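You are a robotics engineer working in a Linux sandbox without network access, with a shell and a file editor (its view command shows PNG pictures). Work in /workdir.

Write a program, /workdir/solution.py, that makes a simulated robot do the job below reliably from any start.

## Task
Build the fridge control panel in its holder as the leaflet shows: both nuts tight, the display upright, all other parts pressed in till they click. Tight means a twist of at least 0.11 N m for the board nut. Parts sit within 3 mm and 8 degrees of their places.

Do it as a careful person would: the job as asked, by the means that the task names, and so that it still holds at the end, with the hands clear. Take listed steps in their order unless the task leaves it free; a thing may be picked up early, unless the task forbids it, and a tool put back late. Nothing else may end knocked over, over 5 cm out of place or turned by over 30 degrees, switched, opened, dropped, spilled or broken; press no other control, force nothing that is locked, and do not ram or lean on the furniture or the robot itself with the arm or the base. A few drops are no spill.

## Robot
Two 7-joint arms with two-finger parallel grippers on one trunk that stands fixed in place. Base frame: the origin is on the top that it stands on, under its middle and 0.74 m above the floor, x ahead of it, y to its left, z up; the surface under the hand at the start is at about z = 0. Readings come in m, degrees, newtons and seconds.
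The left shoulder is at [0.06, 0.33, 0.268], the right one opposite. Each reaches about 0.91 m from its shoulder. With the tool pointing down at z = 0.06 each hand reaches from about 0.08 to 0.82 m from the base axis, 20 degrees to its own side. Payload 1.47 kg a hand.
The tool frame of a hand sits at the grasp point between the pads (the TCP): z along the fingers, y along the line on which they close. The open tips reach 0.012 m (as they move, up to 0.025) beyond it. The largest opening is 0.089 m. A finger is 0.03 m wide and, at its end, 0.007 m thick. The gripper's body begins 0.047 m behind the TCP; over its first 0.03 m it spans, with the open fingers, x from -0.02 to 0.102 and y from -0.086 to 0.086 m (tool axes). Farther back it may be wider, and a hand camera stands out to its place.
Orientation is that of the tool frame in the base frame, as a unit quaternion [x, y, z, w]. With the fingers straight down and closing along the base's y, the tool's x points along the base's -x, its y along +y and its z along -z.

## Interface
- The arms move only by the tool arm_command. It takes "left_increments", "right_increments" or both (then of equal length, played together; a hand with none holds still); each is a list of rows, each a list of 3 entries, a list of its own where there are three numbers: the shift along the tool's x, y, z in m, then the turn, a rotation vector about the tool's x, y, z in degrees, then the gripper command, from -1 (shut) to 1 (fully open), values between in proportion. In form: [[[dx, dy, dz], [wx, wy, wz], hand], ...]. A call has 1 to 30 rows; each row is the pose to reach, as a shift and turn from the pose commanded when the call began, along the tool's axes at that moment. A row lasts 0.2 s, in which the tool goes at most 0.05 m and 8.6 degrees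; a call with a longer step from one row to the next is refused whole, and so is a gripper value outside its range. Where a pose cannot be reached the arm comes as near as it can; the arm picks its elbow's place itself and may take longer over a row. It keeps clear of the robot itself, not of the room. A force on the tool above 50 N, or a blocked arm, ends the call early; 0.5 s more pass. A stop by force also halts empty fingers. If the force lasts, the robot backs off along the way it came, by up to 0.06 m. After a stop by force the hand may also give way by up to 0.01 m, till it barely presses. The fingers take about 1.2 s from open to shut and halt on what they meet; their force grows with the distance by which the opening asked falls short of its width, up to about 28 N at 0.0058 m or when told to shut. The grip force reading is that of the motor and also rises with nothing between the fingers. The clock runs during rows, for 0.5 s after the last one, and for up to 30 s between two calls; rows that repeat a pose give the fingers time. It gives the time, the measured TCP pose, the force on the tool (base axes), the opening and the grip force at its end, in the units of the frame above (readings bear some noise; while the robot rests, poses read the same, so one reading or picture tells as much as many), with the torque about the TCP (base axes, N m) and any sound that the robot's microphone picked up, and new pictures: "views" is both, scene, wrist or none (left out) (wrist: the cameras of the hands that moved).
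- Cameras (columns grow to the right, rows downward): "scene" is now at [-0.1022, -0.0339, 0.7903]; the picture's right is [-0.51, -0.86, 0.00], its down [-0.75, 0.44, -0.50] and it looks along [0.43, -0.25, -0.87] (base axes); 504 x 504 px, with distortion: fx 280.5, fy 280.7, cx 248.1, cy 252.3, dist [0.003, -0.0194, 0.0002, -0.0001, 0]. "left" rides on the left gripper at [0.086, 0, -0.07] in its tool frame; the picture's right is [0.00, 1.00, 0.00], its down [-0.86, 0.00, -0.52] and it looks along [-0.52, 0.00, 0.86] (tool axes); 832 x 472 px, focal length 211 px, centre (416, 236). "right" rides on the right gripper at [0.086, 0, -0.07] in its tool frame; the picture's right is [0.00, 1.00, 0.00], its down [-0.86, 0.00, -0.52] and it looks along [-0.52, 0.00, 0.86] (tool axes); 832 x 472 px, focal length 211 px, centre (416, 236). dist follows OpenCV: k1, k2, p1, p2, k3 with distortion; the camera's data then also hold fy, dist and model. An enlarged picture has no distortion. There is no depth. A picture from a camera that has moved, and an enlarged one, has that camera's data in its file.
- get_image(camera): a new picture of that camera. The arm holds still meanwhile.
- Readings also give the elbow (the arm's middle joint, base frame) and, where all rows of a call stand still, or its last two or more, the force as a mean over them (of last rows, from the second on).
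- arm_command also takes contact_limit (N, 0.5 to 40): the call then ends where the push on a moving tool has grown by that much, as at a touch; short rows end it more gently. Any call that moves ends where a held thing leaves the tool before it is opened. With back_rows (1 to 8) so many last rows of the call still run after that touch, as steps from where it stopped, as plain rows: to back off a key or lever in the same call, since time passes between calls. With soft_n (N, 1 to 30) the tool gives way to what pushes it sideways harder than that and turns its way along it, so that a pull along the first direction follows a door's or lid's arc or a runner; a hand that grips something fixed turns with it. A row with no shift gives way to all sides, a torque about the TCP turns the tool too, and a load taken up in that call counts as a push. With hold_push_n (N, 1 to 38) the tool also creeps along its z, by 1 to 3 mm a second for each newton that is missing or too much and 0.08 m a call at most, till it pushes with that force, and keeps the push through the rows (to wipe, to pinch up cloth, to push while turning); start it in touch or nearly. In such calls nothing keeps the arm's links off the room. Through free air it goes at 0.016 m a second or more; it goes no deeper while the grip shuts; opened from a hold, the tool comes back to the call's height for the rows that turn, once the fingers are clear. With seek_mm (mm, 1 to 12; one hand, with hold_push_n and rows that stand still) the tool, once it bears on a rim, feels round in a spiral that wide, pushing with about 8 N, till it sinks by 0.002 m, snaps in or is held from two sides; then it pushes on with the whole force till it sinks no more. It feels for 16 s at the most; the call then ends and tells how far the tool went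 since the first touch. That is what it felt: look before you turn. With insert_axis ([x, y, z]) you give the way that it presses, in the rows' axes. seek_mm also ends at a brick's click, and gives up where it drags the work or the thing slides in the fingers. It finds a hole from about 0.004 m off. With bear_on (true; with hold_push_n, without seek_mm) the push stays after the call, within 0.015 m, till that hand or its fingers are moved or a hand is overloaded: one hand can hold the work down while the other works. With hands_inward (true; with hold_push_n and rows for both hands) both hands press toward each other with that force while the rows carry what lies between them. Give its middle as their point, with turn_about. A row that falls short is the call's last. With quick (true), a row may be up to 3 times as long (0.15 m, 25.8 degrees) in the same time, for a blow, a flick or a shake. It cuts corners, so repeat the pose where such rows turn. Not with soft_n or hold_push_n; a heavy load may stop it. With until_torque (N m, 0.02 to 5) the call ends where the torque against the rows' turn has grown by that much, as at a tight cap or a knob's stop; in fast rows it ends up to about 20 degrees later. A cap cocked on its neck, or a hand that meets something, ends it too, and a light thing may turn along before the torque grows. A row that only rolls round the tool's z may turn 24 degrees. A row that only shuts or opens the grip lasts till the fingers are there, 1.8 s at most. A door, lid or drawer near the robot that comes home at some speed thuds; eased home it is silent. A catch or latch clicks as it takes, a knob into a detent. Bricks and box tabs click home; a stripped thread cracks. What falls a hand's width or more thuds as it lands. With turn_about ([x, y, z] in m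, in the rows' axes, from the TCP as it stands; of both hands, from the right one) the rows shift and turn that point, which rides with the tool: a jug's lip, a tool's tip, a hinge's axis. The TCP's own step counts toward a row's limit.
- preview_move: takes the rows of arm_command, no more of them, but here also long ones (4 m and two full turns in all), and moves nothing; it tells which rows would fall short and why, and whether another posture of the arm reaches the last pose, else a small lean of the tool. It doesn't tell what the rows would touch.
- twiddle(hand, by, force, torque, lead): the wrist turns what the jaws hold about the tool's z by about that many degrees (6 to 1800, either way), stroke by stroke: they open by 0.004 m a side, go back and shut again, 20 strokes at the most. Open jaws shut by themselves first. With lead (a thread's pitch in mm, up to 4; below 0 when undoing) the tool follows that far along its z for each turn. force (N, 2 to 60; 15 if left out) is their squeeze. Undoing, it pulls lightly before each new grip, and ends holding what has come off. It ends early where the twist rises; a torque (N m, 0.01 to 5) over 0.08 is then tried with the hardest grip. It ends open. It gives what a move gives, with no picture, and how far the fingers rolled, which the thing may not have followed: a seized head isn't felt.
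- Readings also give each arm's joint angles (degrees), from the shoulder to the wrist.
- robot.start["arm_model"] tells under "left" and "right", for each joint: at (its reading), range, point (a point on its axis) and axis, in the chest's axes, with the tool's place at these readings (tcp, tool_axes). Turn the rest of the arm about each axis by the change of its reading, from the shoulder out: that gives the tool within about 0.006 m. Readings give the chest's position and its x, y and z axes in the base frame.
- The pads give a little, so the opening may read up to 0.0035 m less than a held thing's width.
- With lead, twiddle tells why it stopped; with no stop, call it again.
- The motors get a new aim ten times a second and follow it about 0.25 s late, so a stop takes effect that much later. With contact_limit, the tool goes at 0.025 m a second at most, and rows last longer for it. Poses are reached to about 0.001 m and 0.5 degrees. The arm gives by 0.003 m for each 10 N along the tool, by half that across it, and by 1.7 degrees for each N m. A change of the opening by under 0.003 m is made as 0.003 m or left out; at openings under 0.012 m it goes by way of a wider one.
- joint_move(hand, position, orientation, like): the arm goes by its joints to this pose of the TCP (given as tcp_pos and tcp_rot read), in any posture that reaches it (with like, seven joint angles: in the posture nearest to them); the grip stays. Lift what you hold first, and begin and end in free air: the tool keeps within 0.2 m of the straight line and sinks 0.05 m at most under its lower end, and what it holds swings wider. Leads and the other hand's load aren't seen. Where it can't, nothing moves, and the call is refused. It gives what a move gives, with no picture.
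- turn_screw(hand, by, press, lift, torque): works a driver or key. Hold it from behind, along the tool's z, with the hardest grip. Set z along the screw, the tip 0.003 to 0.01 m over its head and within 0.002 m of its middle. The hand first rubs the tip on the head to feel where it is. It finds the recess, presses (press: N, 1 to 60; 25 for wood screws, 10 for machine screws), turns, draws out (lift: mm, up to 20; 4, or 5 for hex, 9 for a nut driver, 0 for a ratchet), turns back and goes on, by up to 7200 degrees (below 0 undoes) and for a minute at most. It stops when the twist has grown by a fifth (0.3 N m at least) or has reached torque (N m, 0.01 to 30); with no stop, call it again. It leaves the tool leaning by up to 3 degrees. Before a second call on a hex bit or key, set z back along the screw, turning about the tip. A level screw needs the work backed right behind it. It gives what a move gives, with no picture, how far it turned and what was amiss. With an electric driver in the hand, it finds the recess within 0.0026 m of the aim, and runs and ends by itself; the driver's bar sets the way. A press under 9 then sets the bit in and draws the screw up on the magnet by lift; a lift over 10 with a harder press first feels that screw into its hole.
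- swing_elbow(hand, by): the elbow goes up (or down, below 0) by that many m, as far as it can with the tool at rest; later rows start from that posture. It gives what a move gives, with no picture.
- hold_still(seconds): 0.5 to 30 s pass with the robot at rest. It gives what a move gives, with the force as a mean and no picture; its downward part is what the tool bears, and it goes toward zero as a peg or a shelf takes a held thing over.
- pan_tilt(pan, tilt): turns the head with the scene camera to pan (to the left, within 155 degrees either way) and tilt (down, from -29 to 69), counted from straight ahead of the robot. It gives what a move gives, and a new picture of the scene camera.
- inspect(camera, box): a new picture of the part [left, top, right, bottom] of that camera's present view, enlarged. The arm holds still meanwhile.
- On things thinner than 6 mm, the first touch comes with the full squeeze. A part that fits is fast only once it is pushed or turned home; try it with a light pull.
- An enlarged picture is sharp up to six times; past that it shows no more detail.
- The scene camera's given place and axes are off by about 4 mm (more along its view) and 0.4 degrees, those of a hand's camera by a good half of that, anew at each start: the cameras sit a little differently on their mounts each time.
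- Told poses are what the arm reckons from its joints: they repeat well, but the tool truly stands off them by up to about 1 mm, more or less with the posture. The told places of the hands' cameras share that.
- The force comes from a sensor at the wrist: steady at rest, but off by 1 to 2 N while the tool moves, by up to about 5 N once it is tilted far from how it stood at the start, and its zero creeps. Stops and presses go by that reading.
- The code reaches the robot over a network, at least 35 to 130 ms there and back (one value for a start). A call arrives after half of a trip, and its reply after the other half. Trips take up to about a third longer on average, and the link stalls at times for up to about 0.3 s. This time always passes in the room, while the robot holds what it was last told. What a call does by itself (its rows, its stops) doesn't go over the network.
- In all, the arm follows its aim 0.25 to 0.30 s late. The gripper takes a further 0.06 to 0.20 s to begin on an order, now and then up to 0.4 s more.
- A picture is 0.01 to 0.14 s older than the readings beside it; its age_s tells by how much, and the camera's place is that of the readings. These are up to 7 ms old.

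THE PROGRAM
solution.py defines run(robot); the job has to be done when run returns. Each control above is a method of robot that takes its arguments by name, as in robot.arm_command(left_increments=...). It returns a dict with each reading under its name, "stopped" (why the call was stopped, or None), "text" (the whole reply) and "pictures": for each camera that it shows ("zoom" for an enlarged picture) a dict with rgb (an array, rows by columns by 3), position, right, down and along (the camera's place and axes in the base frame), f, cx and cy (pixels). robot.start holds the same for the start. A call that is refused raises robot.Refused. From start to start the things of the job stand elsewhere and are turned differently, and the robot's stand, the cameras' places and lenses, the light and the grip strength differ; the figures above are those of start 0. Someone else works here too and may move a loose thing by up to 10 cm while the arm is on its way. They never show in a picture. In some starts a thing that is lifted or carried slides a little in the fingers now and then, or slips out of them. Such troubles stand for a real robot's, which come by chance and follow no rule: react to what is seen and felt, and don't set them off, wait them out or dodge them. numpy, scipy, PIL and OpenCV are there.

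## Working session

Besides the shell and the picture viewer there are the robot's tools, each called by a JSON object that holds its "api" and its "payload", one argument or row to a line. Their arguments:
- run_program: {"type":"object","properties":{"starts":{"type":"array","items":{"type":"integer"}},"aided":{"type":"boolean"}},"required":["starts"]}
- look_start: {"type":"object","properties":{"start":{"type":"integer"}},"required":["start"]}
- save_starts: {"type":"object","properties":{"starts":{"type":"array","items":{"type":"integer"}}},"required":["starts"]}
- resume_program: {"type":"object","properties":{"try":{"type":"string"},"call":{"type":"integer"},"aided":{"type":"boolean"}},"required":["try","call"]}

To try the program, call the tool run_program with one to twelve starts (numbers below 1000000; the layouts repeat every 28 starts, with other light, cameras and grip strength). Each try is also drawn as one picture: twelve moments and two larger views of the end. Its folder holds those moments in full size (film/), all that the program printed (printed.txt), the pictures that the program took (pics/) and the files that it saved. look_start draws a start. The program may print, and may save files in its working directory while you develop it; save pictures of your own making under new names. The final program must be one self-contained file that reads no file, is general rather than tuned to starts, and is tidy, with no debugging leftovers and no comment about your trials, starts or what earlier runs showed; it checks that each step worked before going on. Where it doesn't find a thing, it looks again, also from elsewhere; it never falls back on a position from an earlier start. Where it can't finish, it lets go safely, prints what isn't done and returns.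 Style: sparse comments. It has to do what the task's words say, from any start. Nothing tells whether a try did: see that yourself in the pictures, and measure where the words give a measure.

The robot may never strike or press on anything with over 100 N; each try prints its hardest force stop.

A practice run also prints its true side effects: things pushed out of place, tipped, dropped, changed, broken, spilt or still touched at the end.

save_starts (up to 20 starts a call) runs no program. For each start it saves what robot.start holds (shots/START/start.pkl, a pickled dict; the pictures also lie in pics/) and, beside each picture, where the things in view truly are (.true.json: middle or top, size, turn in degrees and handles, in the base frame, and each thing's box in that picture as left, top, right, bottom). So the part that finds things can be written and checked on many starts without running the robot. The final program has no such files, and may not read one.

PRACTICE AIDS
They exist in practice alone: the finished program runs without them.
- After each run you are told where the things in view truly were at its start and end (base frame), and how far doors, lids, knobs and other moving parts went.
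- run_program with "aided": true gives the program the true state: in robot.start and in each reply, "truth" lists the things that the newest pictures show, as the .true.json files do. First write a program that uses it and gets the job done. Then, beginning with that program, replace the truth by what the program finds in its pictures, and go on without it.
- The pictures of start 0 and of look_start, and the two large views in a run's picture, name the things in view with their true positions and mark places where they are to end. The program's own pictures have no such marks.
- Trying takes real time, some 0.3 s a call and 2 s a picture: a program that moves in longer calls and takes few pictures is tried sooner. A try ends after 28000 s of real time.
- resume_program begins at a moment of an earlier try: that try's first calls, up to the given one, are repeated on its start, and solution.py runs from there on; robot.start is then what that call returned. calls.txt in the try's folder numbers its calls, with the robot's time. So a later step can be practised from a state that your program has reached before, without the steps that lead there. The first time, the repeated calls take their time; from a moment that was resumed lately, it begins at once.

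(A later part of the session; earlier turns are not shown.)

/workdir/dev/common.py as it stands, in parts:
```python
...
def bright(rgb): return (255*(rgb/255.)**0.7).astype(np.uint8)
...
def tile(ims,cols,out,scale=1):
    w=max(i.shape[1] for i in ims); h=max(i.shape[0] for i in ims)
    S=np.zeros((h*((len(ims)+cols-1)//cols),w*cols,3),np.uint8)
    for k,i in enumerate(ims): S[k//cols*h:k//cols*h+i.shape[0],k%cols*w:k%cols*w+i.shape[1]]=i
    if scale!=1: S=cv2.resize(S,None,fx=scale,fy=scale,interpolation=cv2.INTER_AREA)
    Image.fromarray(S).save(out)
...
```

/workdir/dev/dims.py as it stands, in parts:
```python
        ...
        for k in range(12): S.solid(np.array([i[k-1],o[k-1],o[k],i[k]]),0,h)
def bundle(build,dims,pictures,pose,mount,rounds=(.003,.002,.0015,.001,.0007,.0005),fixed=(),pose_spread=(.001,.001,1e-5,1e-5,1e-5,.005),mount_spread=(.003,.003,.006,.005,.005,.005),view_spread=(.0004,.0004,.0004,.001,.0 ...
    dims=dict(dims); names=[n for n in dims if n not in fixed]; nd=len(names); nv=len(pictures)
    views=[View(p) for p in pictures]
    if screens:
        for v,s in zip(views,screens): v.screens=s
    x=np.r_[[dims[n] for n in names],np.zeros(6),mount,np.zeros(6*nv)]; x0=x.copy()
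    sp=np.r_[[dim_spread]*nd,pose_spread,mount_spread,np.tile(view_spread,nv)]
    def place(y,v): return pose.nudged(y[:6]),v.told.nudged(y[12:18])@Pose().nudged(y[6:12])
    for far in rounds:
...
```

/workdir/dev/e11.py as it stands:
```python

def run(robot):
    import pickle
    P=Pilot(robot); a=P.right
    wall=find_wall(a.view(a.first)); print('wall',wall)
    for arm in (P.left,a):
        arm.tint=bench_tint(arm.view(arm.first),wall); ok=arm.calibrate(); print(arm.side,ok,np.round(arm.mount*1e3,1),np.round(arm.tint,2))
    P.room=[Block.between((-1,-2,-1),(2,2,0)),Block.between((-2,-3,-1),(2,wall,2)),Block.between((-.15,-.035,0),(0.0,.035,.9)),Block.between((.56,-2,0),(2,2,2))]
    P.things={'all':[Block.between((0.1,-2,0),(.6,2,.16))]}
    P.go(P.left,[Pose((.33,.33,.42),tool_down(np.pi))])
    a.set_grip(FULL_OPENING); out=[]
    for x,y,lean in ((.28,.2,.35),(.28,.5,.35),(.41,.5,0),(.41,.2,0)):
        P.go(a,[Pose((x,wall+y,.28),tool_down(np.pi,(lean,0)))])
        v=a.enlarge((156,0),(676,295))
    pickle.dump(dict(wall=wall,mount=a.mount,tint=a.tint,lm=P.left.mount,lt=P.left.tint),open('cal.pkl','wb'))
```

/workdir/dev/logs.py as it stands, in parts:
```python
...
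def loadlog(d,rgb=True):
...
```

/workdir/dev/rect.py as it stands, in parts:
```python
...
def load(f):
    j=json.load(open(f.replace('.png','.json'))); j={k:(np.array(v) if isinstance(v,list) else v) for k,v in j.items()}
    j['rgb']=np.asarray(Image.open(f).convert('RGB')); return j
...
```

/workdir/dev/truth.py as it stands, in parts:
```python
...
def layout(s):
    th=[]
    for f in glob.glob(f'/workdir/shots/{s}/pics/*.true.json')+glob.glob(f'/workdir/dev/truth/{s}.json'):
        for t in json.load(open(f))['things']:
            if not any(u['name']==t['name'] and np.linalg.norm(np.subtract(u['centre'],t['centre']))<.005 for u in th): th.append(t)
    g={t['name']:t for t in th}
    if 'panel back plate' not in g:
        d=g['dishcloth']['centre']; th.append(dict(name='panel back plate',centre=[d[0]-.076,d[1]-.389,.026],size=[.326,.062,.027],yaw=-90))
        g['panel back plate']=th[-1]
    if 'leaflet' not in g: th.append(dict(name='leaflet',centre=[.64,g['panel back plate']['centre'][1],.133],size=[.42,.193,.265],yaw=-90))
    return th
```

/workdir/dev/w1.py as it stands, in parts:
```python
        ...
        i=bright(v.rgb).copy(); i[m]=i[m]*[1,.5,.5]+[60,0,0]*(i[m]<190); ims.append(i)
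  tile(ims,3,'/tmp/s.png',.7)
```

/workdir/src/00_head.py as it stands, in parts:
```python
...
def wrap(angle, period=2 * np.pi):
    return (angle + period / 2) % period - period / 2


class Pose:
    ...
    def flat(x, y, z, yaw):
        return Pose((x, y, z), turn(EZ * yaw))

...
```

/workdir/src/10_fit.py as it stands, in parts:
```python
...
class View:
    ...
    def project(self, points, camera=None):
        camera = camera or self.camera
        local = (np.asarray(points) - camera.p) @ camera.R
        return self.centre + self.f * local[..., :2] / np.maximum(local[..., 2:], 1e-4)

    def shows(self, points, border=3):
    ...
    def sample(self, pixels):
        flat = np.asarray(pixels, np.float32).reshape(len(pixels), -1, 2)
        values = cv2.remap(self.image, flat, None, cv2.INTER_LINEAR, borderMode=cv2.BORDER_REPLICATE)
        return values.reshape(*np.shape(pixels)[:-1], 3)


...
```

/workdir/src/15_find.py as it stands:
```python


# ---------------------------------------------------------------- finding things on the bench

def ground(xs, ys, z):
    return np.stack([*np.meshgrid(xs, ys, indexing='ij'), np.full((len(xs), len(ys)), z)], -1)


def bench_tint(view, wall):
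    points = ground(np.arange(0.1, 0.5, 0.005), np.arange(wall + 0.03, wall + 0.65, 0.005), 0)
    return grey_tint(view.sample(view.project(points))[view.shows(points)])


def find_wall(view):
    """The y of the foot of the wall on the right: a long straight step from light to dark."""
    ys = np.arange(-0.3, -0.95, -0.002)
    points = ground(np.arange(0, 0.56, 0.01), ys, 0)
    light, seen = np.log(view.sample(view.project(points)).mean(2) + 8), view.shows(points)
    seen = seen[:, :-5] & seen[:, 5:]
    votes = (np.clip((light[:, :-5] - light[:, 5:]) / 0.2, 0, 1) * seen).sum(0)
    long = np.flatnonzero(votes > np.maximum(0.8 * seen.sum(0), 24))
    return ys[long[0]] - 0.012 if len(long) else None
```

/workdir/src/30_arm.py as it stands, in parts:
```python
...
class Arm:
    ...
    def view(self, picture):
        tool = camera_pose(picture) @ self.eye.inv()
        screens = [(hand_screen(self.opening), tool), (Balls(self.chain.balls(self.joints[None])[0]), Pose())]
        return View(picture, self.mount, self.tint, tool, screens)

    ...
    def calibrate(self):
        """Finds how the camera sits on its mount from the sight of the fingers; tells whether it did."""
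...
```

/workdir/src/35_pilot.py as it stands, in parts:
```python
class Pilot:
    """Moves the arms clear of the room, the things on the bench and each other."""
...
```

{"api": "run_program", "payload": {
  "starts": [28,29,30,31,32,33,34,35,36,37,38,39],
  "aided": true
}}

```text
start 28: the program ran to its end; ended at 37 s after 29 calls; force stops 0; side effects: none; picture: runs/018_start28/film.png
truly, at the start (base frame, m): circuit board middle [0.225, -0.229, 0.025], turned -88.0 degrees; board nut middle [0.251, 0.008, 0.006], turned 31.0 degrees; fuse middle [0.403, -0.107, 0.015], turned -92.0 degrees; relay middle [0.498, -0.054, 0.009], turned 173.0 degrees; buzzer middle [0.2, -0.499, 0.009], turned 5.0 degrees; number display middle [0.105, -0.206, 0.009], turned -161.0 degrees; panel cover middle [0.48, -0.265, 0.017], turned -90.0 degrees; orange key cap middle [0.4, -0.173, 0.008], turned 173.0 degrees; blue key cap middle [0.118, -0.267, 0.008], turned 13.0 degrees; green key cap middle [0.414, -0.303, 0.008], turned -34.0 degrees; fuse rest middle [0.404, -0.107, 0.007], turned -92.0 degrees; leaflet middle [0.637, -0.286, 0.133], turned -94.0 degrees; dishcloth middle [0.391, 0.124, 0.016], its own corners [[0.37, 0.106, 0.001], [0.388, 0.019, 0.009], [0.335, 0.132, 0.035], [0.481, 0.217, 0.001]], 32% lying open; panel back plate middle [0.315, -0.265, 0.026], turned -90.0 degrees; board rest middle [0.225, -0.229, 0.006], turned -88.0 degrees
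truly, at the end (base frame, m): circuit board middle [0.225, -0.229, 0.025], turned -88.0 degrees; board nut middle [0.251, 0.008, 0.006], turned 31.0 degrees; fuse middle [0.403, -0.107, 0.015], turned -92.0 degrees; relay middle [0.498, -0.054, 0.009], turned 173.0 degrees; number display middle [0.105, -0.206, 0.009], turned -161.0 degrees; panel cover middle [0.48, -0.265, 0.017], turned -90.0 degrees; orange key cap middle [0.4, -0.173, 0.008], turned 173.0 degrees; blue key cap middle [0.118, -0.267, 0.008], turned 13.0 degrees; green key cap middle [0.414, -0.303, 0.008], turned -34.0 degrees; panel back plate middle [0.315, -0.265, 0.026], turned -90.0 degrees; leaflet middle [0.637, -0.286, 0.133], turned -94.0 degrees; board rest middle [0.225, -0.229, 0.006], turned -88.0 degrees; mist bottle middle [0.265, 0.317, 0.056], turned -90.0 degrees; scouring block middle [0.265, 0.246, 0.039], turned 0.0 degrees; fuse rest middle [0.404, -0.107, 0.007], turned -92.0 degrees; drip cup middle [0.265, 0.388, 0.022], turned -90.0 degrees
wall -0.6120000000000003
left True [ 0.1 -0.5 -3.6  3.  -2.1  0.3] [1.04 1.05 0.91]
right True [ 1.6 -0.1 -2.5  3.3  3.7  0.7] [1.06 1.05 0.9 ]

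start 29: the program ran to its end; ended at 40 s after 29 calls; force stops 0; side effects: none; picture: runs/018_start29/film.png
truly, at the start (base frame, m): circuit board middle [0.106, -0.027, 0.013], turned 87.0 degrees; board nut middle [0.242, 0.005, 0.006], turned 70.0 degrees; board nut middle [0.292, -0.432, 0.006], turned -172.0 degrees; fuse middle [0.387, 0.01, 0.015], turned -90.0 degrees; relay middle [0.524, 0.032, 0.009], turned 113.0 degrees; buzzer middle [0.369, -0.16, 0.009], turned 164.0 degrees; number display middle [0.469, -0.419, 0.009], turned 106.0 degrees; panel cover middle [0.472, -0.181, 0.017], turned -92.0 degrees; orange key cap middle [0.256, -0.345, 0.008], turned -3.0 degrees; blue key cap middle [0.342, -0.396, 0.008], turned 110.0 degrees; green key cap middle [0.4, -0.407, 0.008], turned 31.0 degrees; fuse rest middle [0.388, 0.01, 0.007], turned -90.0 degrees; leaflet middle [0.633, -0.223, 0.133], turned -93.0 degrees; panel back plate middle [0.315, -0.165, 0.026], turned -90.0 degrees; dishcloth middle [0.391, 0.224, 0.016], its own corners [[0.37, 0.205, 0.001], [0.388, 0.119, 0.009], [0.335, 0.232, 0.035], [0.481, 0.317, 0.001]], 32% lying open; board rest middle [0.174, -0.216, 0.006], turned -85.0 degrees
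truly, at the end (base frame, m): circuit board middle [0.106, -0.027, 0.013], turned 87.0 degrees; board nut middle [0.242, 0.005, 0.006], turned 70.0 degrees; board nut middle [0.292, -0.432, 0.006], turned -172.0 degrees; fuse middle [0.387, 0.01, 0.015], turned -90.0 degrees; relay middle [0.524, 0.032, 0.009], turned 113.0 degrees; buzzer middle [0.369, -0.16, 0.009], turned 164.0 degrees; number display middle [0.469, -0.419, 0.009], turned 106.0 degrees; panel cover middle [0.472, -0.181, 0.017], turned -92.0 degrees; orange key cap middle [0.256, -0.345, 0.008], turned -3.0 degrees; blue key cap middle [0.342, -0.396, 0.008], turned 110.0 degrees; green key cap middle [0.4, -0.407, 0.008], turned 31.0 degrees; leaflet middle [0.633, -0.223, 0.133], turned -93.0 degrees; panel back plate middle [0.315, -0.165, 0.026], turned -90.0 degrees; board rest middle [0.174, -0.216, 0.006], turned -85.0 degrees; scouring block middle [0.265, 0.346, 0.039], turned 0.0 degrees; mist bottle middle [0.265, 0.417, 0.056], turned -90.0 degrees
wall -0.5080000000000001
left True [ 0.1  1.3  4.5 -0.2  1.3 -0.3] [1.07 1.05 0.89]
right True [-1.2 -0.3 -1.3 -2.4  2.6 -0.1] [1.05 1.05 0.89]

start 30: the program ran to its end; ended at 39 s after 29 calls; force stops 0; side effects: none; picture: runs/018_start30/film.png
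truly, at the start (base frame, m): circuit board middle [0.225, -0.253, 0.025], turned 92.0 degrees; board nut middle [0.369, 0.01, 0.006], turned 131.0 degrees; board nut middle [0.252, -0.092, 0.006], turned 125.0 degrees; fuse middle [0.409, -0.081, 0.015], turned -97.0 degrees; relay middle [0.155, 0.063, 0.009], turned -92.0 degrees; buzzer middle [0.387, -0.413, 0.009], turned 80.0 degrees; number display middle [0.178, -0.008, 0.009], turned 71.0 degrees; panel cover middle [0.476, -0.212, 0.017], turned -88.0 degrees; orange key cap middle [0.393, -0.222, 0.008], turned 107.0 degrees; blue key cap middle [0.411, -0.494, 0.008], turned 9.0 degrees; fuse rest middle [0.409, -0.081, 0.007], turned -97.0 degrees; dishcloth middle [0.391, 0.174, 0.016], its own corners [[0.37, 0.155, 0.001], [0.388, 0.069, 0.009], [0.335, 0.182, 0.035], [0.481, 0.267, 0.001]], 32% lying open; leaflet middle [0.645, -0.256, 0.133], turned -84.0 degrees; panel back plate middle [0.315, -0.215, 0.026], turned -90.0 degrees
truly, at the end (base frame, m): circuit board middle [0.225, -0.253, 0.025], turned 92.0 degrees; board nut middle [0.369, 0.01, 0.006], turned 131.0 degrees; board nut middle [0.252, -0.092, 0.006], turned 125.0 degrees; fuse middle [0.409, -0.081, 0.015], turned -97.0 degrees; relay middle [0.155, 0.063, 0.009], turned -92.0 degrees; buzzer middle [0.387, -0.413, 0.009], turned 80.0 degrees; number display middle [0.178, -0.008, 0.009], turned 71.0 degrees; panel cover middle [0.476, -0.212, 0.017], turned -88.0 degrees; orange key cap middle [0.393, -0.222, 0.008], turned 107.0 degrees; blue key cap middle [0.411, -0.494, 0.008], turned 9.0 degrees; panel back plate middle [0.315, -0.215, 0.026], turned -90.0 degrees; leaflet middle [0.645, -0.256, 0.133], turned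 -84.0 degrees; board rest middle [0.213, -0.23, 0.006], turned -91.0 degrees; mist bottle middle [0.265, 0.367, 0.056], turned -90.0 degrees; scouring block middle [0.265, 0.296, 0.039], turned 0.0 degrees; fuse rest middle [0.409, -0.081, 0.007], turned -97.0 degrees
wall -0.5540000000000003
left True [-2.5 -0.1  6.1 -0.8 -0.1 -5. ] [1.07 1.06 0.87]
right True [-3.1 -0.3  0.9 -3.7  1.3 -1.1] [1.07 1.06 0.87]

start 31: the program ran to its end; ended at 38 s after 29 calls; force stops 0; side effects: none; picture: runs/018_start31/film.png
truly, at the start (base frame, m): circuit board middle [0.22, -0.165, 0.025], turned -90.0 degrees; board nut middle [0.169, -0.318, 0.006], turned 63.0 degrees; board nut middle [0.272, -0.478, 0.006], turned 170.0 degrees; fuse middle [0.426, -0.024, 0.015], turned -92.0 degrees; relay middle [0.217, 0.05, 0.009], turned -63.0 degrees; buzzer middle [0.303, 0.063, 0.009], turned -151.0 degrees; number display middle [0.154, -0.162, 0.009], turned -7.0 degrees; panel cover middle [0.448, -0.239, 0.017], turned -92.0 degrees; orange key cap middle [0.158, -0.274, 0.008], turned 90.0 degrees; blue key cap middle [0.569, -0.403, 0.008], turned -104.0 degrees; green key cap middle [0.124, -0.119, 0.008], turned -1.0 degrees; fuse rest middle [0.426, -0.024, 0.007], turned -92.0 degrees; leaflet middle [0.653, -0.157, 0.133], turned -90.0 degrees; panel back plate middle [0.315, -0.165, 0.026], turned -90.0 degrees; board rest middle [0.22, -0.165, 0.006], turned -90.0 degrees; dishcloth middle [0.391, 0.224, 0.016], its own corners [[0.37, 0.206, 0.001], [0.388, 0.119, 0.009], [0.335, 0.232, 0.035], [0.481, 0.317, 0.001]], 32% lying open
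truly, at the end (base frame, m): circuit board middle [0.22, -0.165, 0.025], turned -90.0 degrees; board nut middle [0.272, -0.478, 0.006], turned 170.0 degrees; fuse middle [0.426, -0.024, 0.015], turned -92.0 degrees; relay middle [0.217, 0.05, 0.009], turned -63.0 degrees; buzzer middle [0.303, 0.063, 0.009], turned -151.0 degrees; number display middle [0.154, -0.162, 0.009], turned -7.0 degrees; panel cover middle [0.448, -0.239, 0.017], turned -92.0 degrees; blue key cap middle [0.569, -0.403, 0.008], turned -104.0 degrees; panel back plate middle [0.315, -0.165, 0.026], turned -90.0 degrees; leaflet middle [0.653, -0.157, 0.133], turned -90.0 degrees; board rest middle [0.22, -0.165, 0.006], turned -90.0 degrees; scouring block middle [0.265, 0.346, 0.039], turned 0.0 degrees; mist bottle middle [0.265, 0.417, 0.056], turned -90.0 degrees; fuse rest middle [0.426, -0.024, 0.007], turned -92.0 degrees; dishcloth middle [0.391, 0.224, 0.016], its own corners [[0.37, 0.206, 0.001], [0.388, 0.119, 0.009], [0.335, 0.232, 0.035], [0.481, 0.317, 0.001]], 32% lying open; drip cup middle [0.265, 0.488, 0.022], turned -90.0 degrees
wall -0.5140000000000002
left True [-0.3  0.4  1.   5.6  1.   1.5] [1.05 1.03 0.92]
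right True [ 2.2 -2.3  1.7  6.7  2.1  0.5] [1.1  1.02 0.88]

start 32: the program ran to its end; ended at 36 s after 28 calls; force stops 0; side effects: none; picture: runs/018_start32/film.png
truly, at the start (base frame, m): circuit board middle [0.211, -0.189, 0.025], turned 91.0 degrees; board nut middle [0.412, 0.1, 0.006], turned 15.0 degrees; board nut middle [0.407, -0.312, 0.006], turned -53.0 degrees; fuse middle [0.292, 0.07, 0.015], turned -120.0 degrees; relay middle [0.412, -0.175, 0.009], turned 162.0 degrees; buzzer middle [0.136, -0.147, 0.009], turned 64.0 degrees; number display middle [0.467, -0.381, 0.009], turned -25.0 degrees; panel cover middle [0.489, -0.169, 0.017], turned -90.0 degrees; orange key cap middle [0.146, -0.255, 0.008], turned 166.0 degrees; blue key cap middle [0.247, -0.411, 0.008], turned -97.0 degrees; green key cap middle [0.274, -0.367, 0.008], turned 64.0 degrees; panel back plate middle [0.315, -0.165, 0.026], turned -90.0 degrees; leaflet middle [0.637, -0.144, 0.133], turned -91.0 degrees; fuse rest middle [0.292, 0.07, 0.007], turned -120.0 degrees; board rest middle [0.221, -0.202, 0.006], turned -87.0 degrees; dishcloth middle [0.391, 0.224, 0.016], its own corners [[0.37, 0.205, 0.001], [0.388, 0.119, 0.009], [0.335, 0.232, 0.035], [0.481, 0.317, 0.001]], 32% lying open
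truly, at the end (base frame, m): circuit board middle [0.211, -0.189, 0.025], turned 91.0 degrees; board nut middle [0.412, 0.1, 0.006], turned 15.0 degrees; board nut middle [0.407, -0.312, 0.006], turned -53.0 degrees; fuse middle [0.292, 0.07, 0.015], turned -120.0 degrees; relay middle [0.412, -0.175, 0.009], turned 162.0 degrees; buzzer middle [0.136, -0.147, 0.009], turned 64.0 degrees; number display middle [0.467, -0.381, 0.009], turned -25.0 degrees; panel cover middle [0.489, -0.169, 0.017], turned -90.0 degrees; blue key cap middle [0.247, -0.411, 0.008], turned -97.0 degrees; green key cap middle [0.274, -0.367, 0.008], turned 64.0 degrees; panel back plate middle [0.315, -0.165, 0.026], turned -90.0 degrees; leaflet middle [0.637, -0.144, 0.133], turned -91.0 degrees; board rest middle [0.221, -0.202, 0.006], turned -87.0 degrees; scouring block middle [0.265, 0.346, 0.039], turned 0.0 degrees; mist bottle middle [0.265, 0.417, 0.056], turned -90.0 degrees; dishcloth middle [0.391, 0.224, 0.016], its own corners [[0.37, 0.205, 0.001], [0.388, 0.119, 0.009], [0.335, 0.232, 0.035], [0.481, 0.317, 0.001]], 32% lying open
wall -0.5100000000000001
left True [-0.4  0.9  0.   0.1 -4.1  1.2] [1.09 1.05 0.86]
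right True [ 0.4  0.2 -1.2  3.3  1.4 -3.5] [1.09 1.03 0.89]

start 33: the program ran to its end; ended at 37 s after 29 calls; force stops 0; side effects: none; picture: runs/018_start33/film.png
truly, at the start (base frame, m): circuit board middle [0.207, -0.074, 0.021], turned -76.0 degrees; board nut middle [0.318, 0.027, 0.006], turned 154.0 degrees; board nut middle [0.421, -0.434, 0.006], turned 134.0 degrees; fuse middle [0.392, -0.108, 0.015], turned -91.0 degrees; relay middle [0.171, -0.42, 0.009], turned 158.0 degrees; buzzer middle [0.411, -0.277, 0.009], turned -154.0 degrees; number display middle [0.338, -0.539, 0.009], turned 142.0 degrees; panel cover middle [0.478, -0.236, 0.017], turned -95.0 degrees; orange key cap middle [0.194, -0.463, 0.008], turned 171.0 degrees; blue key cap middle [0.379, -0.45, 0.008], turned -54.0 degrees; green key cap middle [0.234, -0.421, 0.008], turned 70.0 degrees; fuse rest middle [0.393, -0.108, 0.007], turned -91.0 degrees; leaflet middle [0.649, -0.14, 0.133], turned -90.0 degrees; dishcloth middle [0.391, 0.124, 0.016], its own corners [[0.37, 0.105, 0.001], [0.388, 0.019, 0.009], [0.335, 0.132, 0.035], [0.481, 0.217, 0.001]], 32% lying open; panel back plate middle [0.315, -0.265, 0.026], turned -90.0 degrees; board rest middle [0.205, -0.256, 0.006], turned -103.0 degrees
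truly, at the end (base frame, m): circuit board middle [0.207, -0.074, 0.021], turned -76.0 degrees; board nut middle [0.318, 0.027, 0.006], turned 154.0 degrees; board nut middle [0.421, -0.434, 0.006], turned 134.0 degrees; fuse middle [0.392, -0.108, 0.015], turned -91.0 degrees; buzzer middle [0.411, -0.277, 0.009], turned -154.0 degrees; number display middle [0.338, -0.539, 0.009], turned 142.0 degrees; panel cover middle [0.478, -0.236, 0.017], turned -95.0 degrees; blue key cap middle [0.379, -0.45, 0.008], turned -54.0 degrees; green key cap middle [0.234, -0.421, 0.008], turned 70.0 degrees; panel back plate middle [0.315, -0.265, 0.026], turned -90.0 degrees; board rest middle [0.205, -0.256, 0.006], turned -103.0 degrees; mist bottle middle [0.265, 0.317, 0.056], turned -90.0 degrees; scouring block middle [0.265, 0.246, 0.039], turned 0.0 degrees; leaflet middle [0.649, -0.14, 0.133], turned -90.0 degrees; fuse rest middle [0.393, -0.108, 0.007], turned -91.0 degrees; drip cup middle [0.265, 0.388, 0.022], turned -90.0 degrees
wall -0.6120000000000003
left True [ 1.4  0.1 -1.5  3.3 -0.8 -0.7] [1.04 1.05 0.91]
right True [-0.4 -0.2  5.6  3.3  4.5 -3.6] [1.1  1.06 0.84]

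start 34: the program ran to its end; ended at 38 s after 29 calls; force stops 0; side effects: none; picture: runs/018_start34/film.png
truly, at the start (base frame, m): circuit board middle [0.205, -0.202, 0.025], turned -93.0 degrees; board nut middle [0.343, 0.073, 0.006], turned -178.0 degrees; board nut middle [0.397, -0.254, 0.006], turned 67.0 degrees; fuse middle [0.399, -0.004, 0.015], turned -97.0 degrees; relay middle [0.301, 0.117, 0.009], turned -88.0 degrees; buzzer middle [0.413, -0.438, 0.009], turned -105.0 degrees; number display middle [0.217, 0.0, 0.009], turned -179.0 degrees; panel cover middle [0.48, -0.165, 0.017], turned -90.0 degrees; orange key cap middle [0.279, -0.449, 0.008], turned -87.0 degrees; blue key cap middle [0.127, -0.041, 0.008], turned -81.0 degrees; green key cap middle [0.382, -0.121, 0.008], turned 115.0 degrees; fuse rest middle [0.399, -0.004, 0.007], turned -97.0 degrees; leaflet middle [0.646, -0.198, 0.133], turned -85.0 degrees; panel back plate middle [0.315, -0.165, 0.026], turned -90.0 degrees; board rest middle [0.205, -0.202, 0.006], turned -93.0 degrees; dishcloth middle [0.391, 0.224, 0.016], its own corners [[0.37, 0.205, 0.001], [0.388, 0.119, 0.009], [0.335, 0.232, 0.035], [0.481, 0.317, 0.001]], 32% lying open
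truly, at the end (base frame, m): circuit board middle [0.205, -0.202, 0.025], turned -93.0 degrees; board nut middle [0.343, 0.073, 0.006], turned -178.0 degrees; board nut middle [0.397, -0.254, 0.006], turned 67.0 degrees; fuse middle [0.399, -0.004, 0.015], turned -97.0 degrees; relay middle [0.301, 0.117, 0.009], turned -88.0 degrees; buzzer middle [0.413, -0.438, 0.009], turned -105.0 degrees; number display middle [0.217, 0.0, 0.009], turned -179.0 degrees; panel cover middle [0.48, -0.165, 0.017], turned -90.0 degrees; orange key cap middle [0.279, -0.449, 0.008], turned -87.0 degrees; blue key cap middle [0.127, -0.041, 0.008], turned -81.0 degrees; green key cap middle [0.382, -0.121, 0.008], turned 115.0 degrees; panel back plate middle [0.315, -0.165, 0.026], turned -90.0 degrees; leaflet middle [0.646, -0.198, 0.133], turned -85.0 degrees; board rest middle [0.205, -0.202, 0.006], turned -93.0 degrees; scouring block middle [0.265, 0.346, 0.039], turned 0.0 degrees; mist bottle middle [0.265, 0.417, 0.056], turned -90.0 degrees
wall -0.5080000000000001
left True [ 1.6  0.7  7.7 -2.5 -0.6  0.3] [1.08 1.04 0.87]
right True [-0.4  2.9  2.2  2.4  1.1 -0.9] [1.08 1.05 0.87]

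start 35: the program ran to its end; ended at 37 s after 29 calls; force stops 0; side effects: none; picture: runs/018_start35/film.png
truly, at the start (base frame, m): circuit board middle [0.159, -0.28, 0.025], turned 86.0 degrees; board nut middle [0.101, -0.182, 0.006], turned -75.0 degrees; board nut middle [0.332, -0.246, 0.006], turned -145.0 degrees; fuse middle [0.387, -0.054, 0.015], turned -87.0 degrees; relay middle [0.439, -0.066, 0.009], turned -47.0 degrees; buzzer middle [0.247, 0.054, 0.009], turned -78.0 degrees; number display middle [0.208, -0.478, 0.009], turned 154.0 degrees; panel cover middle [0.391, -0.26, 0.017], turned -90.0 degrees; orange key cap middle [0.304, -0.44, 0.008], turned 144.0 degrees; blue key cap middle [0.409, -0.466, 0.008], turned -63.0 degrees; green key cap middle [0.273, -0.488, 0.008], turned 43.0 degrees; fuse rest middle [0.388, -0.054, 0.007], turned -87.0 degrees; leaflet middle [0.579, -0.252, 0.133], turned -92.0 degrees; dishcloth middle [0.341, 0.174, 0.016], its own corners [[0.32, 0.155, 0.001], [0.338, 0.069, 0.009], [0.285, 0.182, 0.035], [0.431, 0.267, 0.001]], 32% lying open; panel back plate middle [0.265, -0.215, 0.026], turned -90.0 degrees
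truly, at the end (base frame, m): circuit board middle [0.159, -0.28, 0.025], turned 86.0 degrees; board nut middle [0.101, -0.182, 0.006], turned -75.0 degrees; board nut middle [0.332, -0.246, 0.006], turned -145.0 degrees; fuse middle [0.387, -0.054, 0.015], turned -87.0 degrees; relay middle [0.439, -0.066, 0.009], turned -47.0 degrees; buzzer middle [0.247, 0.054, 0.009], turned -78.0 degrees; number display middle [0.208, -0.478, 0.009], turned 154.0 degrees; panel cover middle [0.391, -0.26, 0.017], turned -90.0 degrees; orange key cap middle [0.304, -0.44, 0.008], turned 144.0 degrees; blue key cap middle [0.409, -0.466, 0.008], turned -63.0 degrees; green key cap middle [0.273, -0.488, 0.008], turned 43.0 degrees; leaflet middle [0.579, -0.252, 0.133], turned -92.0 degrees; panel back plate middle [0.265, -0.215, 0.026], turned -90.0 degrees; mist bottle middle [0.215, 0.367, 0.056], turned -90.0 degrees; scouring block middle [0.215, 0.296, 0.039], turned 0.0 degrees; board rest middle [0.175, -0.189, 0.006], turned -87.0 degrees
wall -0.5620000000000003
left True [ 2.3 -0.6  0.7  0.4 -4.1  2.6] [1.05 1.1  0.85]
right True [ 1.9 -4.2  1.1 -0.2  2.8 -0.7] [1.09 1.07 0.84]

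start 36: the program ran to its end; ended at 38 s after 28 calls; force stops 0; side effects: none; picture: runs/018_start36/film.png
truly, at the start (base frame, m): circuit board middle [0.222, -0.26, 0.025], turned -90.0 degrees; board nut middle [0.058, -0.13, 0.006], turned 177.0 degrees; board nut middle [0.396, -0.378, 0.006], turned 5.0 degrees; fuse middle [0.374, -0.051, 0.015], turned -61.0 degrees; relay middle [0.151, -0.087, 0.009], turned 11.0 degrees; buzzer middle [0.205, -0.069, 0.009], turned 5.0 degrees; number display middle [0.196, -0.525, 0.009], turned 91.0 degrees; panel cover middle [0.453, -0.332, 0.017], turned -91.0 degrees; orange key cap middle [0.167, -0.297, 0.008], turned -64.0 degrees; blue key cap middle [0.371, -0.303, 0.008], turned 172.0 degrees; green key cap middle [0.206, -0.462, 0.008], turned 82.0 degrees; panel back plate middle [0.315, -0.265, 0.026], turned -90.0 degrees; fuse rest middle [0.375, -0.051, 0.007], turned -61.0 degrees; board rest middle [0.222, -0.26, 0.006], turned -90.0 degrees; dishcloth middle [0.391, 0.124, 0.016], its own corners [[0.37, 0.105, 0.001], [0.388, 0.019, 0.009], [0.335, 0.132, 0.035], [0.481, 0.217, 0.001]], 32% lying open; leaflet middle [0.64, -0.233, 0.133], turned -94.0 degrees
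truly, at the end (base frame, m): circuit board middle [0.222, -0.26, 0.025], turned -90.0 degrees; board nut middle [0.058, -0.13, 0.006], turned 177.0 degrees; board nut middle [0.396, -0.378, 0.006], turned 5.0 degrees; fuse middle [0.374, -0.051, 0.015], turned -61.0 degrees; relay middle [0.151, -0.087, 0.009], turned 11.0 degrees; buzzer middle [0.205, -0.069, 0.009], turned 5.0 degrees; panel cover middle [0.453, -0.332, 0.017], turned -91.0 degrees; orange key cap middle [0.167, -0.297, 0.008], turned -64.0 degrees; blue key cap middle [0.371, -0.303, 0.008], turned 172.0 degrees; panel back plate middle [0.315, -0.265, 0.026], turned -90.0 degrees; leaflet middle [0.64, -0.233, 0.133], turned -94.0 degrees; board rest middle [0.222, -0.26, 0.006], turned -90.0 degrees; mist bottle middle [0.265, 0.317, 0.056], turned -90.0 degrees; scouring block middle [0.265, 0.246, 0.039], turned 0.0 degrees; drip cup middle [0.265, 0.388, 0.022], turned -90.0 degrees; teal cleaning caddy middle [0.425, 0.377, 0.023], turned -90.0 degrees
wall -0.6100000000000003
left True [-2.3 -1.   0.6 -0.9 -1.  -0.9] [1.1  1.03 0.87]
right True [-0.   0.6 -1.6  0.8  4.8  0.6] [1.06 1.04 0.89]

start 37: the program ran to its end; ended at 27 s after 25 calls; force stops 0; side effects: none; picture: runs/018_start37/film.png
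truly, at the start (base frame, m): circuit board middle [0.173, -0.644, 0.013], turned -15.0 degrees; board nut middle [0.208, -0.21, 0.006], turned -152.0 degrees; board nut middle [0.159, -0.493, 0.006], turned -127.0 degrees; fuse middle [0.393, -0.202, 0.015], turned -72.0 degrees; relay middle [0.443, -0.131, 0.009], turned -63.0 degrees; buzzer middle [0.23, -0.119, 0.009], turned 97.0 degrees; number display middle [0.158, -0.26, 0.009], turned 79.0 degrees; panel cover middle [0.48, -0.365, 0.017], turned -90.0 degrees; orange key cap middle [0.413, -0.279, 0.008], turned 8.0 degrees; blue key cap middle [0.488, -0.589, 0.008], turned 153.0 degrees; green key cap middle [0.418, -0.564, 0.008], turned -154.0 degrees; dishcloth middle [0.391, 0.024, 0.016], its own corners [[0.37, 0.005, 0.001], [0.388, -0.081, 0.009], [0.335, 0.032, 0.035], [0.481, 0.117, 0.001]], 32% lying open; fuse rest middle [0.393, -0.202, 0.007], turned -72.0 degrees; scouring block middle [0.265, 0.146, 0.039], turned 0.0 degrees; board rest middle [0.22, -0.365, 0.006], turned -90.0 degrees; panel back plate middle [0.315, -0.365, 0.026], turned -90.0 degrees
truly, at the end (base frame, m): circuit board middle [0.173, -0.644, 0.013], turned -15.0 degrees; board nut middle [0.208, -0.21, 0.006], turned -152.0 degrees; fuse middle [0.393, -0.202, 0.015], turned -72.0 degrees; relay middle [0.443, -0.131, 0.009], turned -63.0 degrees; buzzer middle [0.23, -0.119, 0.009], turned 97.0 degrees; number display middle [0.158, -0.26, 0.009], turned 79.0 degrees; panel cover middle [0.48, -0.365, 0.017], turned -90.0 degrees; orange key cap middle [0.413, -0.279, 0.008], turned 8.0 degrees; blue key cap middle [0.488, -0.589, 0.008], turned 153.0 degrees; green key cap middle [0.418, -0.564,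 0.008], turned -154.0 degrees; panel back plate middle [0.315, -0.365, 0.026], turned -90.0 degrees; leaflet middle [0.637, -0.31, 0.133], turned -85.0 degrees; board rest middle [0.22, -0.365, 0.006], turned -90.0 degrees; handle divider middle [0.41, 0.455, 0.069], turned -90.0 degrees; mist bottle middle [0.265, 0.217, 0.056], turned -90.0 degrees; scrubbing brush middle [0.265, 0.43, 0.039], turned -90.0 degrees
wall -0.7120000000000004
left True [-1.4  2.1 -0.2  3.6  1.7 -1.8] [1.02 1.06 0.93]
right True [ 0.7  0.2  0.9  5.4  2.7 -1.3] [1.03 1.04 0.93]

start 38: the program ran to its end; ended at 41 s after 29 calls; force stops 0; side effects: none; picture: runs/018_start38/film.png
truly, at the start (base frame, m): circuit board middle [0.222, -0.183, 0.025], turned -91.0 degrees; board nut middle [0.219, 0.035, 0.006], turned -59.0 degrees; board nut middle [0.395, -0.176, 0.006], turned -177.0 degrees; fuse middle [0.384, 0.042, 0.015], turned -87.0 degrees; relay middle [0.479, -0.43, 0.009], turned -24.0 degrees; buzzer middle [0.303, -0.431, 0.009], turned -26.0 degrees; number display middle [0.081, -0.156, 0.009], turned -44.0 degrees; panel cover middle [0.471, -0.161, 0.017], turned -87.0 degrees; orange key cap middle [0.386, -0.366, 0.008], turned 155.0 degrees; blue key cap middle [0.185, -0.389, 0.008], turned -91.0 degrees; green key cap middle [0.388, -0.229, 0.008], turned -20.0 degrees; leaflet middle [0.638, -0.23, 0.133], turned -87.0 degrees; fuse rest middle [0.385, 0.042, 0.007], turned -87.0 degrees; panel back plate middle [0.315, -0.165, 0.026], turned -90.0 degrees; board rest middle [0.222, -0.183, 0.006], turned -91.0 degrees; dishcloth middle [0.391, 0.224, 0.016], its own corners [[0.37, 0.206, 0.001], [0.388, 0.119, 0.009],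 [0.335, 0.232, 0.035], [0.481, 0.317, 0.001]], 32% lying open
truly, at the end (base frame, m): circuit board middle [0.222, -0.183, 0.025], turned -91.0 degrees; board nut middle [0.219, 0.035, 0.006], turned -59.0 degrees; board nut middle [0.395, -0.176, 0.006], turned -177.0 degrees; fuse middle [0.384, 0.042, 0.015], turned -87.0 degrees; relay middle [0.479, -0.43, 0.009], turned -24.0 degrees; buzzer middle [0.303, -0.431, 0.009], turned -26.0 degrees; number display middle [0.081, -0.156, 0.009], turned -44.0 degrees; panel cover middle [0.471, -0.161, 0.017], turned -87.0 degrees; orange key cap middle [0.386, -0.366, 0.008], turned 155.0 degrees; green key cap middle [0.388, -0.229, 0.008], turned -20.0 degrees; leaflet middle [0.638, -0.23, 0.133], turned -87.0 degrees; panel back plate middle [0.315, -0.165, 0.026], turned -90.0 degrees; board rest middle [0.222, -0.183, 0.006], turned -91.0 degrees; scouring block middle [0.265, 0.346, 0.039], turned 0.0 degrees; mist bottle middle [0.265, 0.417, 0.056], turned -90.0 degrees; dishcloth middle [0.391, 0.224, 0.016], its own corners [[0.37, 0.206, 0.001], [0.388, 0.119, 0.009], [0.335, 0.232, 0.035], [0.481, 0.317, 0.001]], 32% lying open
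wall -0.5080000000000001
left True [ 2.8  1.3 -2.7  8.9  3.3  0.3] [1.05 1.05 0.9 ]
right True [-2.4 -0.3  3.7  0.7  3.6 -1. ] [1.06 1.05 0.89]

start 39: the program ran to its end; ended at 38 s after 28 calls; force stops 0; side effects: none; picture: runs/018_start39/film.png
truly, at the start (base frame, m): circuit board middle [0.216, -0.139, 0.025], turned 79.0 degrees; board nut middle [0.415, -0.089, 0.006], turned -146.0 degrees; board nut middle [0.234, -0.354, 0.006], turned -8.0 degrees; fuse middle [0.409, 0.044, 0.015], turned -85.0 degrees; relay middle [0.071, -0.123, 0.009], turned -96.0 degrees; buzzer middle [0.502, 0.036, 0.009], turned 11.0 degrees; number display middle [0.402, -0.194, 0.009], turned 109.0 degrees; panel cover middle [0.48, -0.165, 0.017], turned -90.0 degrees; orange key cap middle [0.377, -0.348, 0.008], turned -179.0 degrees; blue key cap middle [0.173, -0.334, 0.008], turned -164.0 degrees; green key cap middle [0.415, -0.14, 0.008], turned -25.0 degrees; fuse rest middle [0.41, 0.044, 0.007], turned -85.0 degrees; leaflet middle [0.631, -0.172, 0.133], turned -90.0 degrees; panel back plate middle [0.315, -0.165, 0.026], turned -90.0 degrees; board rest middle [0.223, -0.118, 0.006], turned -89.0 degrees; dishcloth middle [0.391, 0.224, 0.016], its own corners [[0.37, 0.206, 0.001], [0.388, 0.119, 0.009], [0.335, 0.232, 0.035], [0.481, 0.317, 0.001]], 32% lying open
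truly, at the end (base frame, m): circuit board middle [0.216, -0.139, 0.025], turned 79.0 degrees; board nut middle [0.415, -0.089, 0.006], turned -146.0 degrees; board nut middle [0.234, -0.354, 0.006], turned -8.0 degrees; fuse middle [0.409, 0.044, 0.015], turned -85.0 degrees; relay middle [0.071, -0.123, 0.009], turned -96.0 degrees; buzzer middle [0.502, 0.036, 0.009], turned 11.0 degrees; number display middle [0.402, -0.194, 0.009], turned 109.0 degrees; panel cover middle [0.48, -0.165, 0.017], turned -90.0 degrees; orange key cap middle [0.377, -0.348, 0.008], turned -179.0 degrees; green key cap middle [0.415, -0.14, 0.008], turned -25.0 degrees; panel back plate middle [0.315, -0.165, 0.026], turned -90.0 degrees; leaflet middle [0.631, -0.172, 0.133], turned -90.0 degrees; board rest middle [0.223, -0.118, 0.006], turned -89.0 degrees; scouring block middle [0.265, 0.346, 0.039], turned 0.0 degrees; mist bottle middle [0.265, 0.417, 0.056], turned -90.0 degrees; dishcloth middle [0.391, 0.224, 0.016], its own corners [[0.37, 0.206, 0.001], [0.388, 0.119, 0.009], [0.335, 0.232, 0.035], [0.481, 0.317, 0.001]], 32% lying open
wall -0.5060000000000001
left True [-0.2  1.4 -0.3  4.3  3.4  2.6] [1.09 1.06 0.85]
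right True [-2.  -0.2 -0.6 -1.1 -0.4  3.2] [1.06 1.07 0.87]
```

```bash
cd /workdir
cat > dev/sv.py <<'E'
from dims import *
class R: pass
def survey(d):
    log=loadlog(d); cal=pickle.load(open(d+'/cal.pkl','rb')); r=R(); r.start=log[0][2]
    P=Pilot(r); a=P.right; a.mount=cal['mount']; a.tint=cal['tint']; V=[]; T=[]
    for n,kw,rep in log:
        P.link.readings.update(rep)
        for t in rep.get('truth') or []:
            if not any(u['name']==t['name'] and np.linalg.norm(np.subtract(u['centre'],t['centre']))<.005 for u in T): T.append(t)
        if n=='inspect' and kw['box']==[156,0,676,295]: V.append(a.view(rep['pictures']['zoom']))
    return V,T,cal['wall'],P
E
cat > /tmp/a.py <<'E'
import sys; sys.path.insert(0,'/workdir/dev')
from sv import *
import matplotlib; matplotlib.use('Agg'); import matplotlib.pyplot as plt
ims=[]; F={}
for d in sorted(glob.glob('runs/018*')):
    V,T,wall,P=survey(d)
    if d[-2:] in('31','37'):
        ims+=[bright(v.rgb) for v in V]
    for v in V:
        b=v.sample(v.project(ground(np.arange(.1,.5,.01),np.arange(wall+.03,wall+.65,.01),0))); sh=v.shows(ground(np.arange(.1,.5,.01),np.arange(wall+.03,wall+.65,.01),0)); b=b[sh]; L=np.median(b.mean(1))
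        F.setdefault('bench',[]).extend([(*c,L) for c in b[::60]])
        for t in T:
            if 'size' not in t or t['name'] in('leaflet',): continue
            Pz=Pose.flat(*t['centre'],np.radians(t['yaw'])); o={'circuit board':[(.125,.012,-.011),(0,-.018,-.011)],'panel cover':[(-.03,0,.017),(.14,0,.017)],'panel back plate':[(0,.036,-.007),(0.1,-.036,-.007)],'fuse rest':[(.021,.0,-.004),(-.021,0,-.004)],'board nut':[(.006,0,.005),(-.006,0,.005)],'board rest':[(.1,.015,.006),(-.1,.015,.006)],'number display':[(.018,0,.009),(-.018,0,.009)]}.get(t['name'],[(0,0,0),(0,0,.006)])
            p=Pz(o); ok=v.shows(p)
            if ok.any(): F.setdefault(t['name'],[]).extend([(*c,L) for c in v.sample(v.project(p))[ok]])
tile(ims,4,'/tmp/s.png',.55)
fig,ax=plt.subplots(1,2,figsize=(18,9))
for k,(n,f) in enumerate(F.items()):
    f=np.array(f); s=f[:,:3].sum(1)+15; a=(f[:,0]-f[:,1])/s; b=((f[:,0]+f[:,1])/2-f[:,2])/s; l=f[:,:3].mean(1)/f[:,3]
    ax[0].plot(a,b,'o^s'[k//10],ms=4,label=n); ax[1].plot(b,l,'o^s'[k//10],ms=4)
ax[0].legend(fontsize=9); ax[0].grid(); ax[1].grid(); plt.tight_layout(); plt.savefig('/tmp/t.png',dpi=90)
E
python /tmp/a.py
```

```text
Traceback (most recent call last):
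  File "/tmp/a.py", line 3, in <module>
    import matplotlib; matplotlib.use('Agg'); import matplotlib.pyplot as plt
    ^^^^^^^^^^^^^^^^^
ModuleNotFoundError: No module named 'matplotlib'
```

View /tmp/s.png

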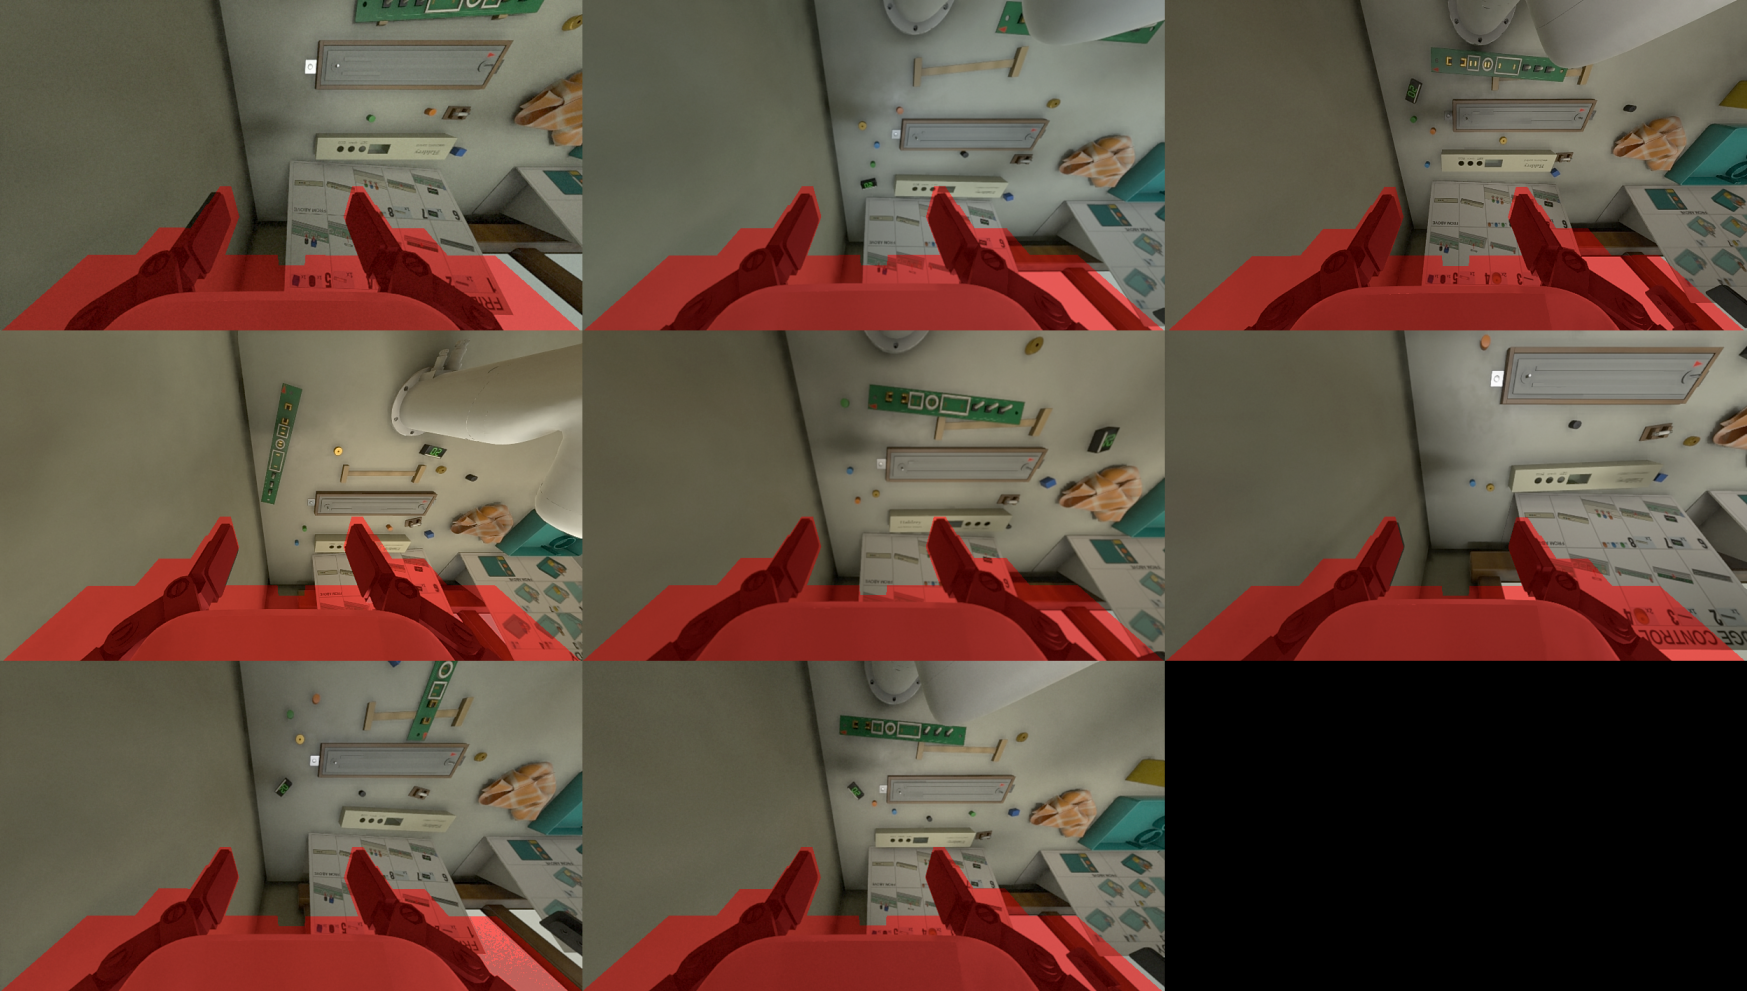

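View /tmp/t.png

```text
The path /tmp/t.png does not exist. Please provide a valid path.
```

```bash
cd /workdir && python - <<'E'
s=open('/tmp/a.py').read()
s=s.replace("import matplotlib; matplotlib.use('Agg'); import matplotlib.pyplot as plt\n","")
s=s[:s.index('fig,ax')]+'''
for k,(n,f) in enumerate(F.items()):
    f=np.array(f); s=f[:,:3].sum(1)+15; a=(f[:,0]-f[:,1])/s; b=((f[:,0]+f[:,1])/2-f[:,2])/s; l=f[:,:3].mean(1)/f[:,3]
    h=np.degrees(np.arctan2(b,a*.866)); m=np.degrees(np.arctan2(np.median(b),np.median(a)*.866)); h=m+wrap(h-m,360)
    q=lambda v,d=2:np.percentile(v,[3,20,50,80,97]).round(d)
    print(f'{n:18s}',len(f),'hue',q(h,0),'sat',q(np.hypot(a*.866,b)),'lum',q(l))
'''
open('/tmp/a.py','w').write(s)
E
rm -f /tmp/s.png; python /tmp/a.py
```

```text
bench              1376 hue [ 25.  70. 173. 262. 306.] sat [0.   0.   0.01 0.03 0.11] lum [0.48 0.76 1.03 1.31 1.44]
circuit board      64 hue [164. 172. 177. 186. 206.] sat [0.03 0.07 0.13 0.21 0.26] lum [0.3  0.46 0.61 0.78 1.01]
board nut          132 hue [69. 70. 71. 72. 73.] sat [0.2  0.23 0.25 0.29 0.33] lum [0.41 0.51 0.78 1.37 1.86]
buzzer             60 hue [-114.  -95.  -89.  -83.   16.] sat [0.01 0.02 0.03 0.04 0.05] lum [0.18 0.23 0.39 0.53 0.64]
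number display     50 hue [-17.  81.  93. 157. 269.] sat [0.01 0.02 0.04 0.08 0.12] lum [0.05 0.11 0.14 0.28 0.6 ]
orange key cap     68 hue [47. 50. 53. 55. 57.] sat [0.23 0.29 0.35 0.42 0.48] lum [0.44 0.65 0.77 1.02 1.16]
blue key cap       55 hue [-118. -117. -116. -115. -113.] sat [0.25 0.28 0.3  0.32 0.34] lum [0.47 0.6  0.75 0.93 1.18]
fuse rest          86 hue [-80.  45.  51.  55.  59.] sat [0.01 0.07 0.08 0.11 0.13] lum [0.5  0.63 0.7  0.78 1.75]
panel back plate   90 hue [37. 44. 52. 55. 58.] sat [0.05 0.07 0.1  0.12 0.14] lum [0.57 0.6  0.71 0.88 0.97]
board rest         84 hue [ 60.  63. 174. 184. 207.] sat [0.03 0.09 0.13 0.19 0.24] lum [0.43 0.63 0.76 0.97 1.24]
scouring block     24 hue [77. 78. 79. 79. 79.] sat [0.31 0.31 0.32 0.32 0.34] lum [0.53 0.54 0.59 0.64 0.68]
fuse               78 hue [-85. -81. -70. -17.  50.] sat [0.01 0.01 0.02 0.02 0.05] lum [0.67 1.27 1.56 1.83 2.  ]
relay              48 hue [-107. -106. -105. -103. -101.] sat [0.21 0.26 0.31 0.36 0.4 ] lum [0.44 0.64 0.78 0.88 1.1 ]
panel cover        48 hue [74. 78. 79. 82. 85.] sat [0.02 0.03 0.03 0.04 0.05] lum [0.84 1.19 1.31 1.5  1.66]
green key cap      64 hue [141. 146. 150. 153. 158.] sat [0.15 0.18 0.24 0.27 0.3 ] lum [0.25 0.45 0.66 0.79 0.96]
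```

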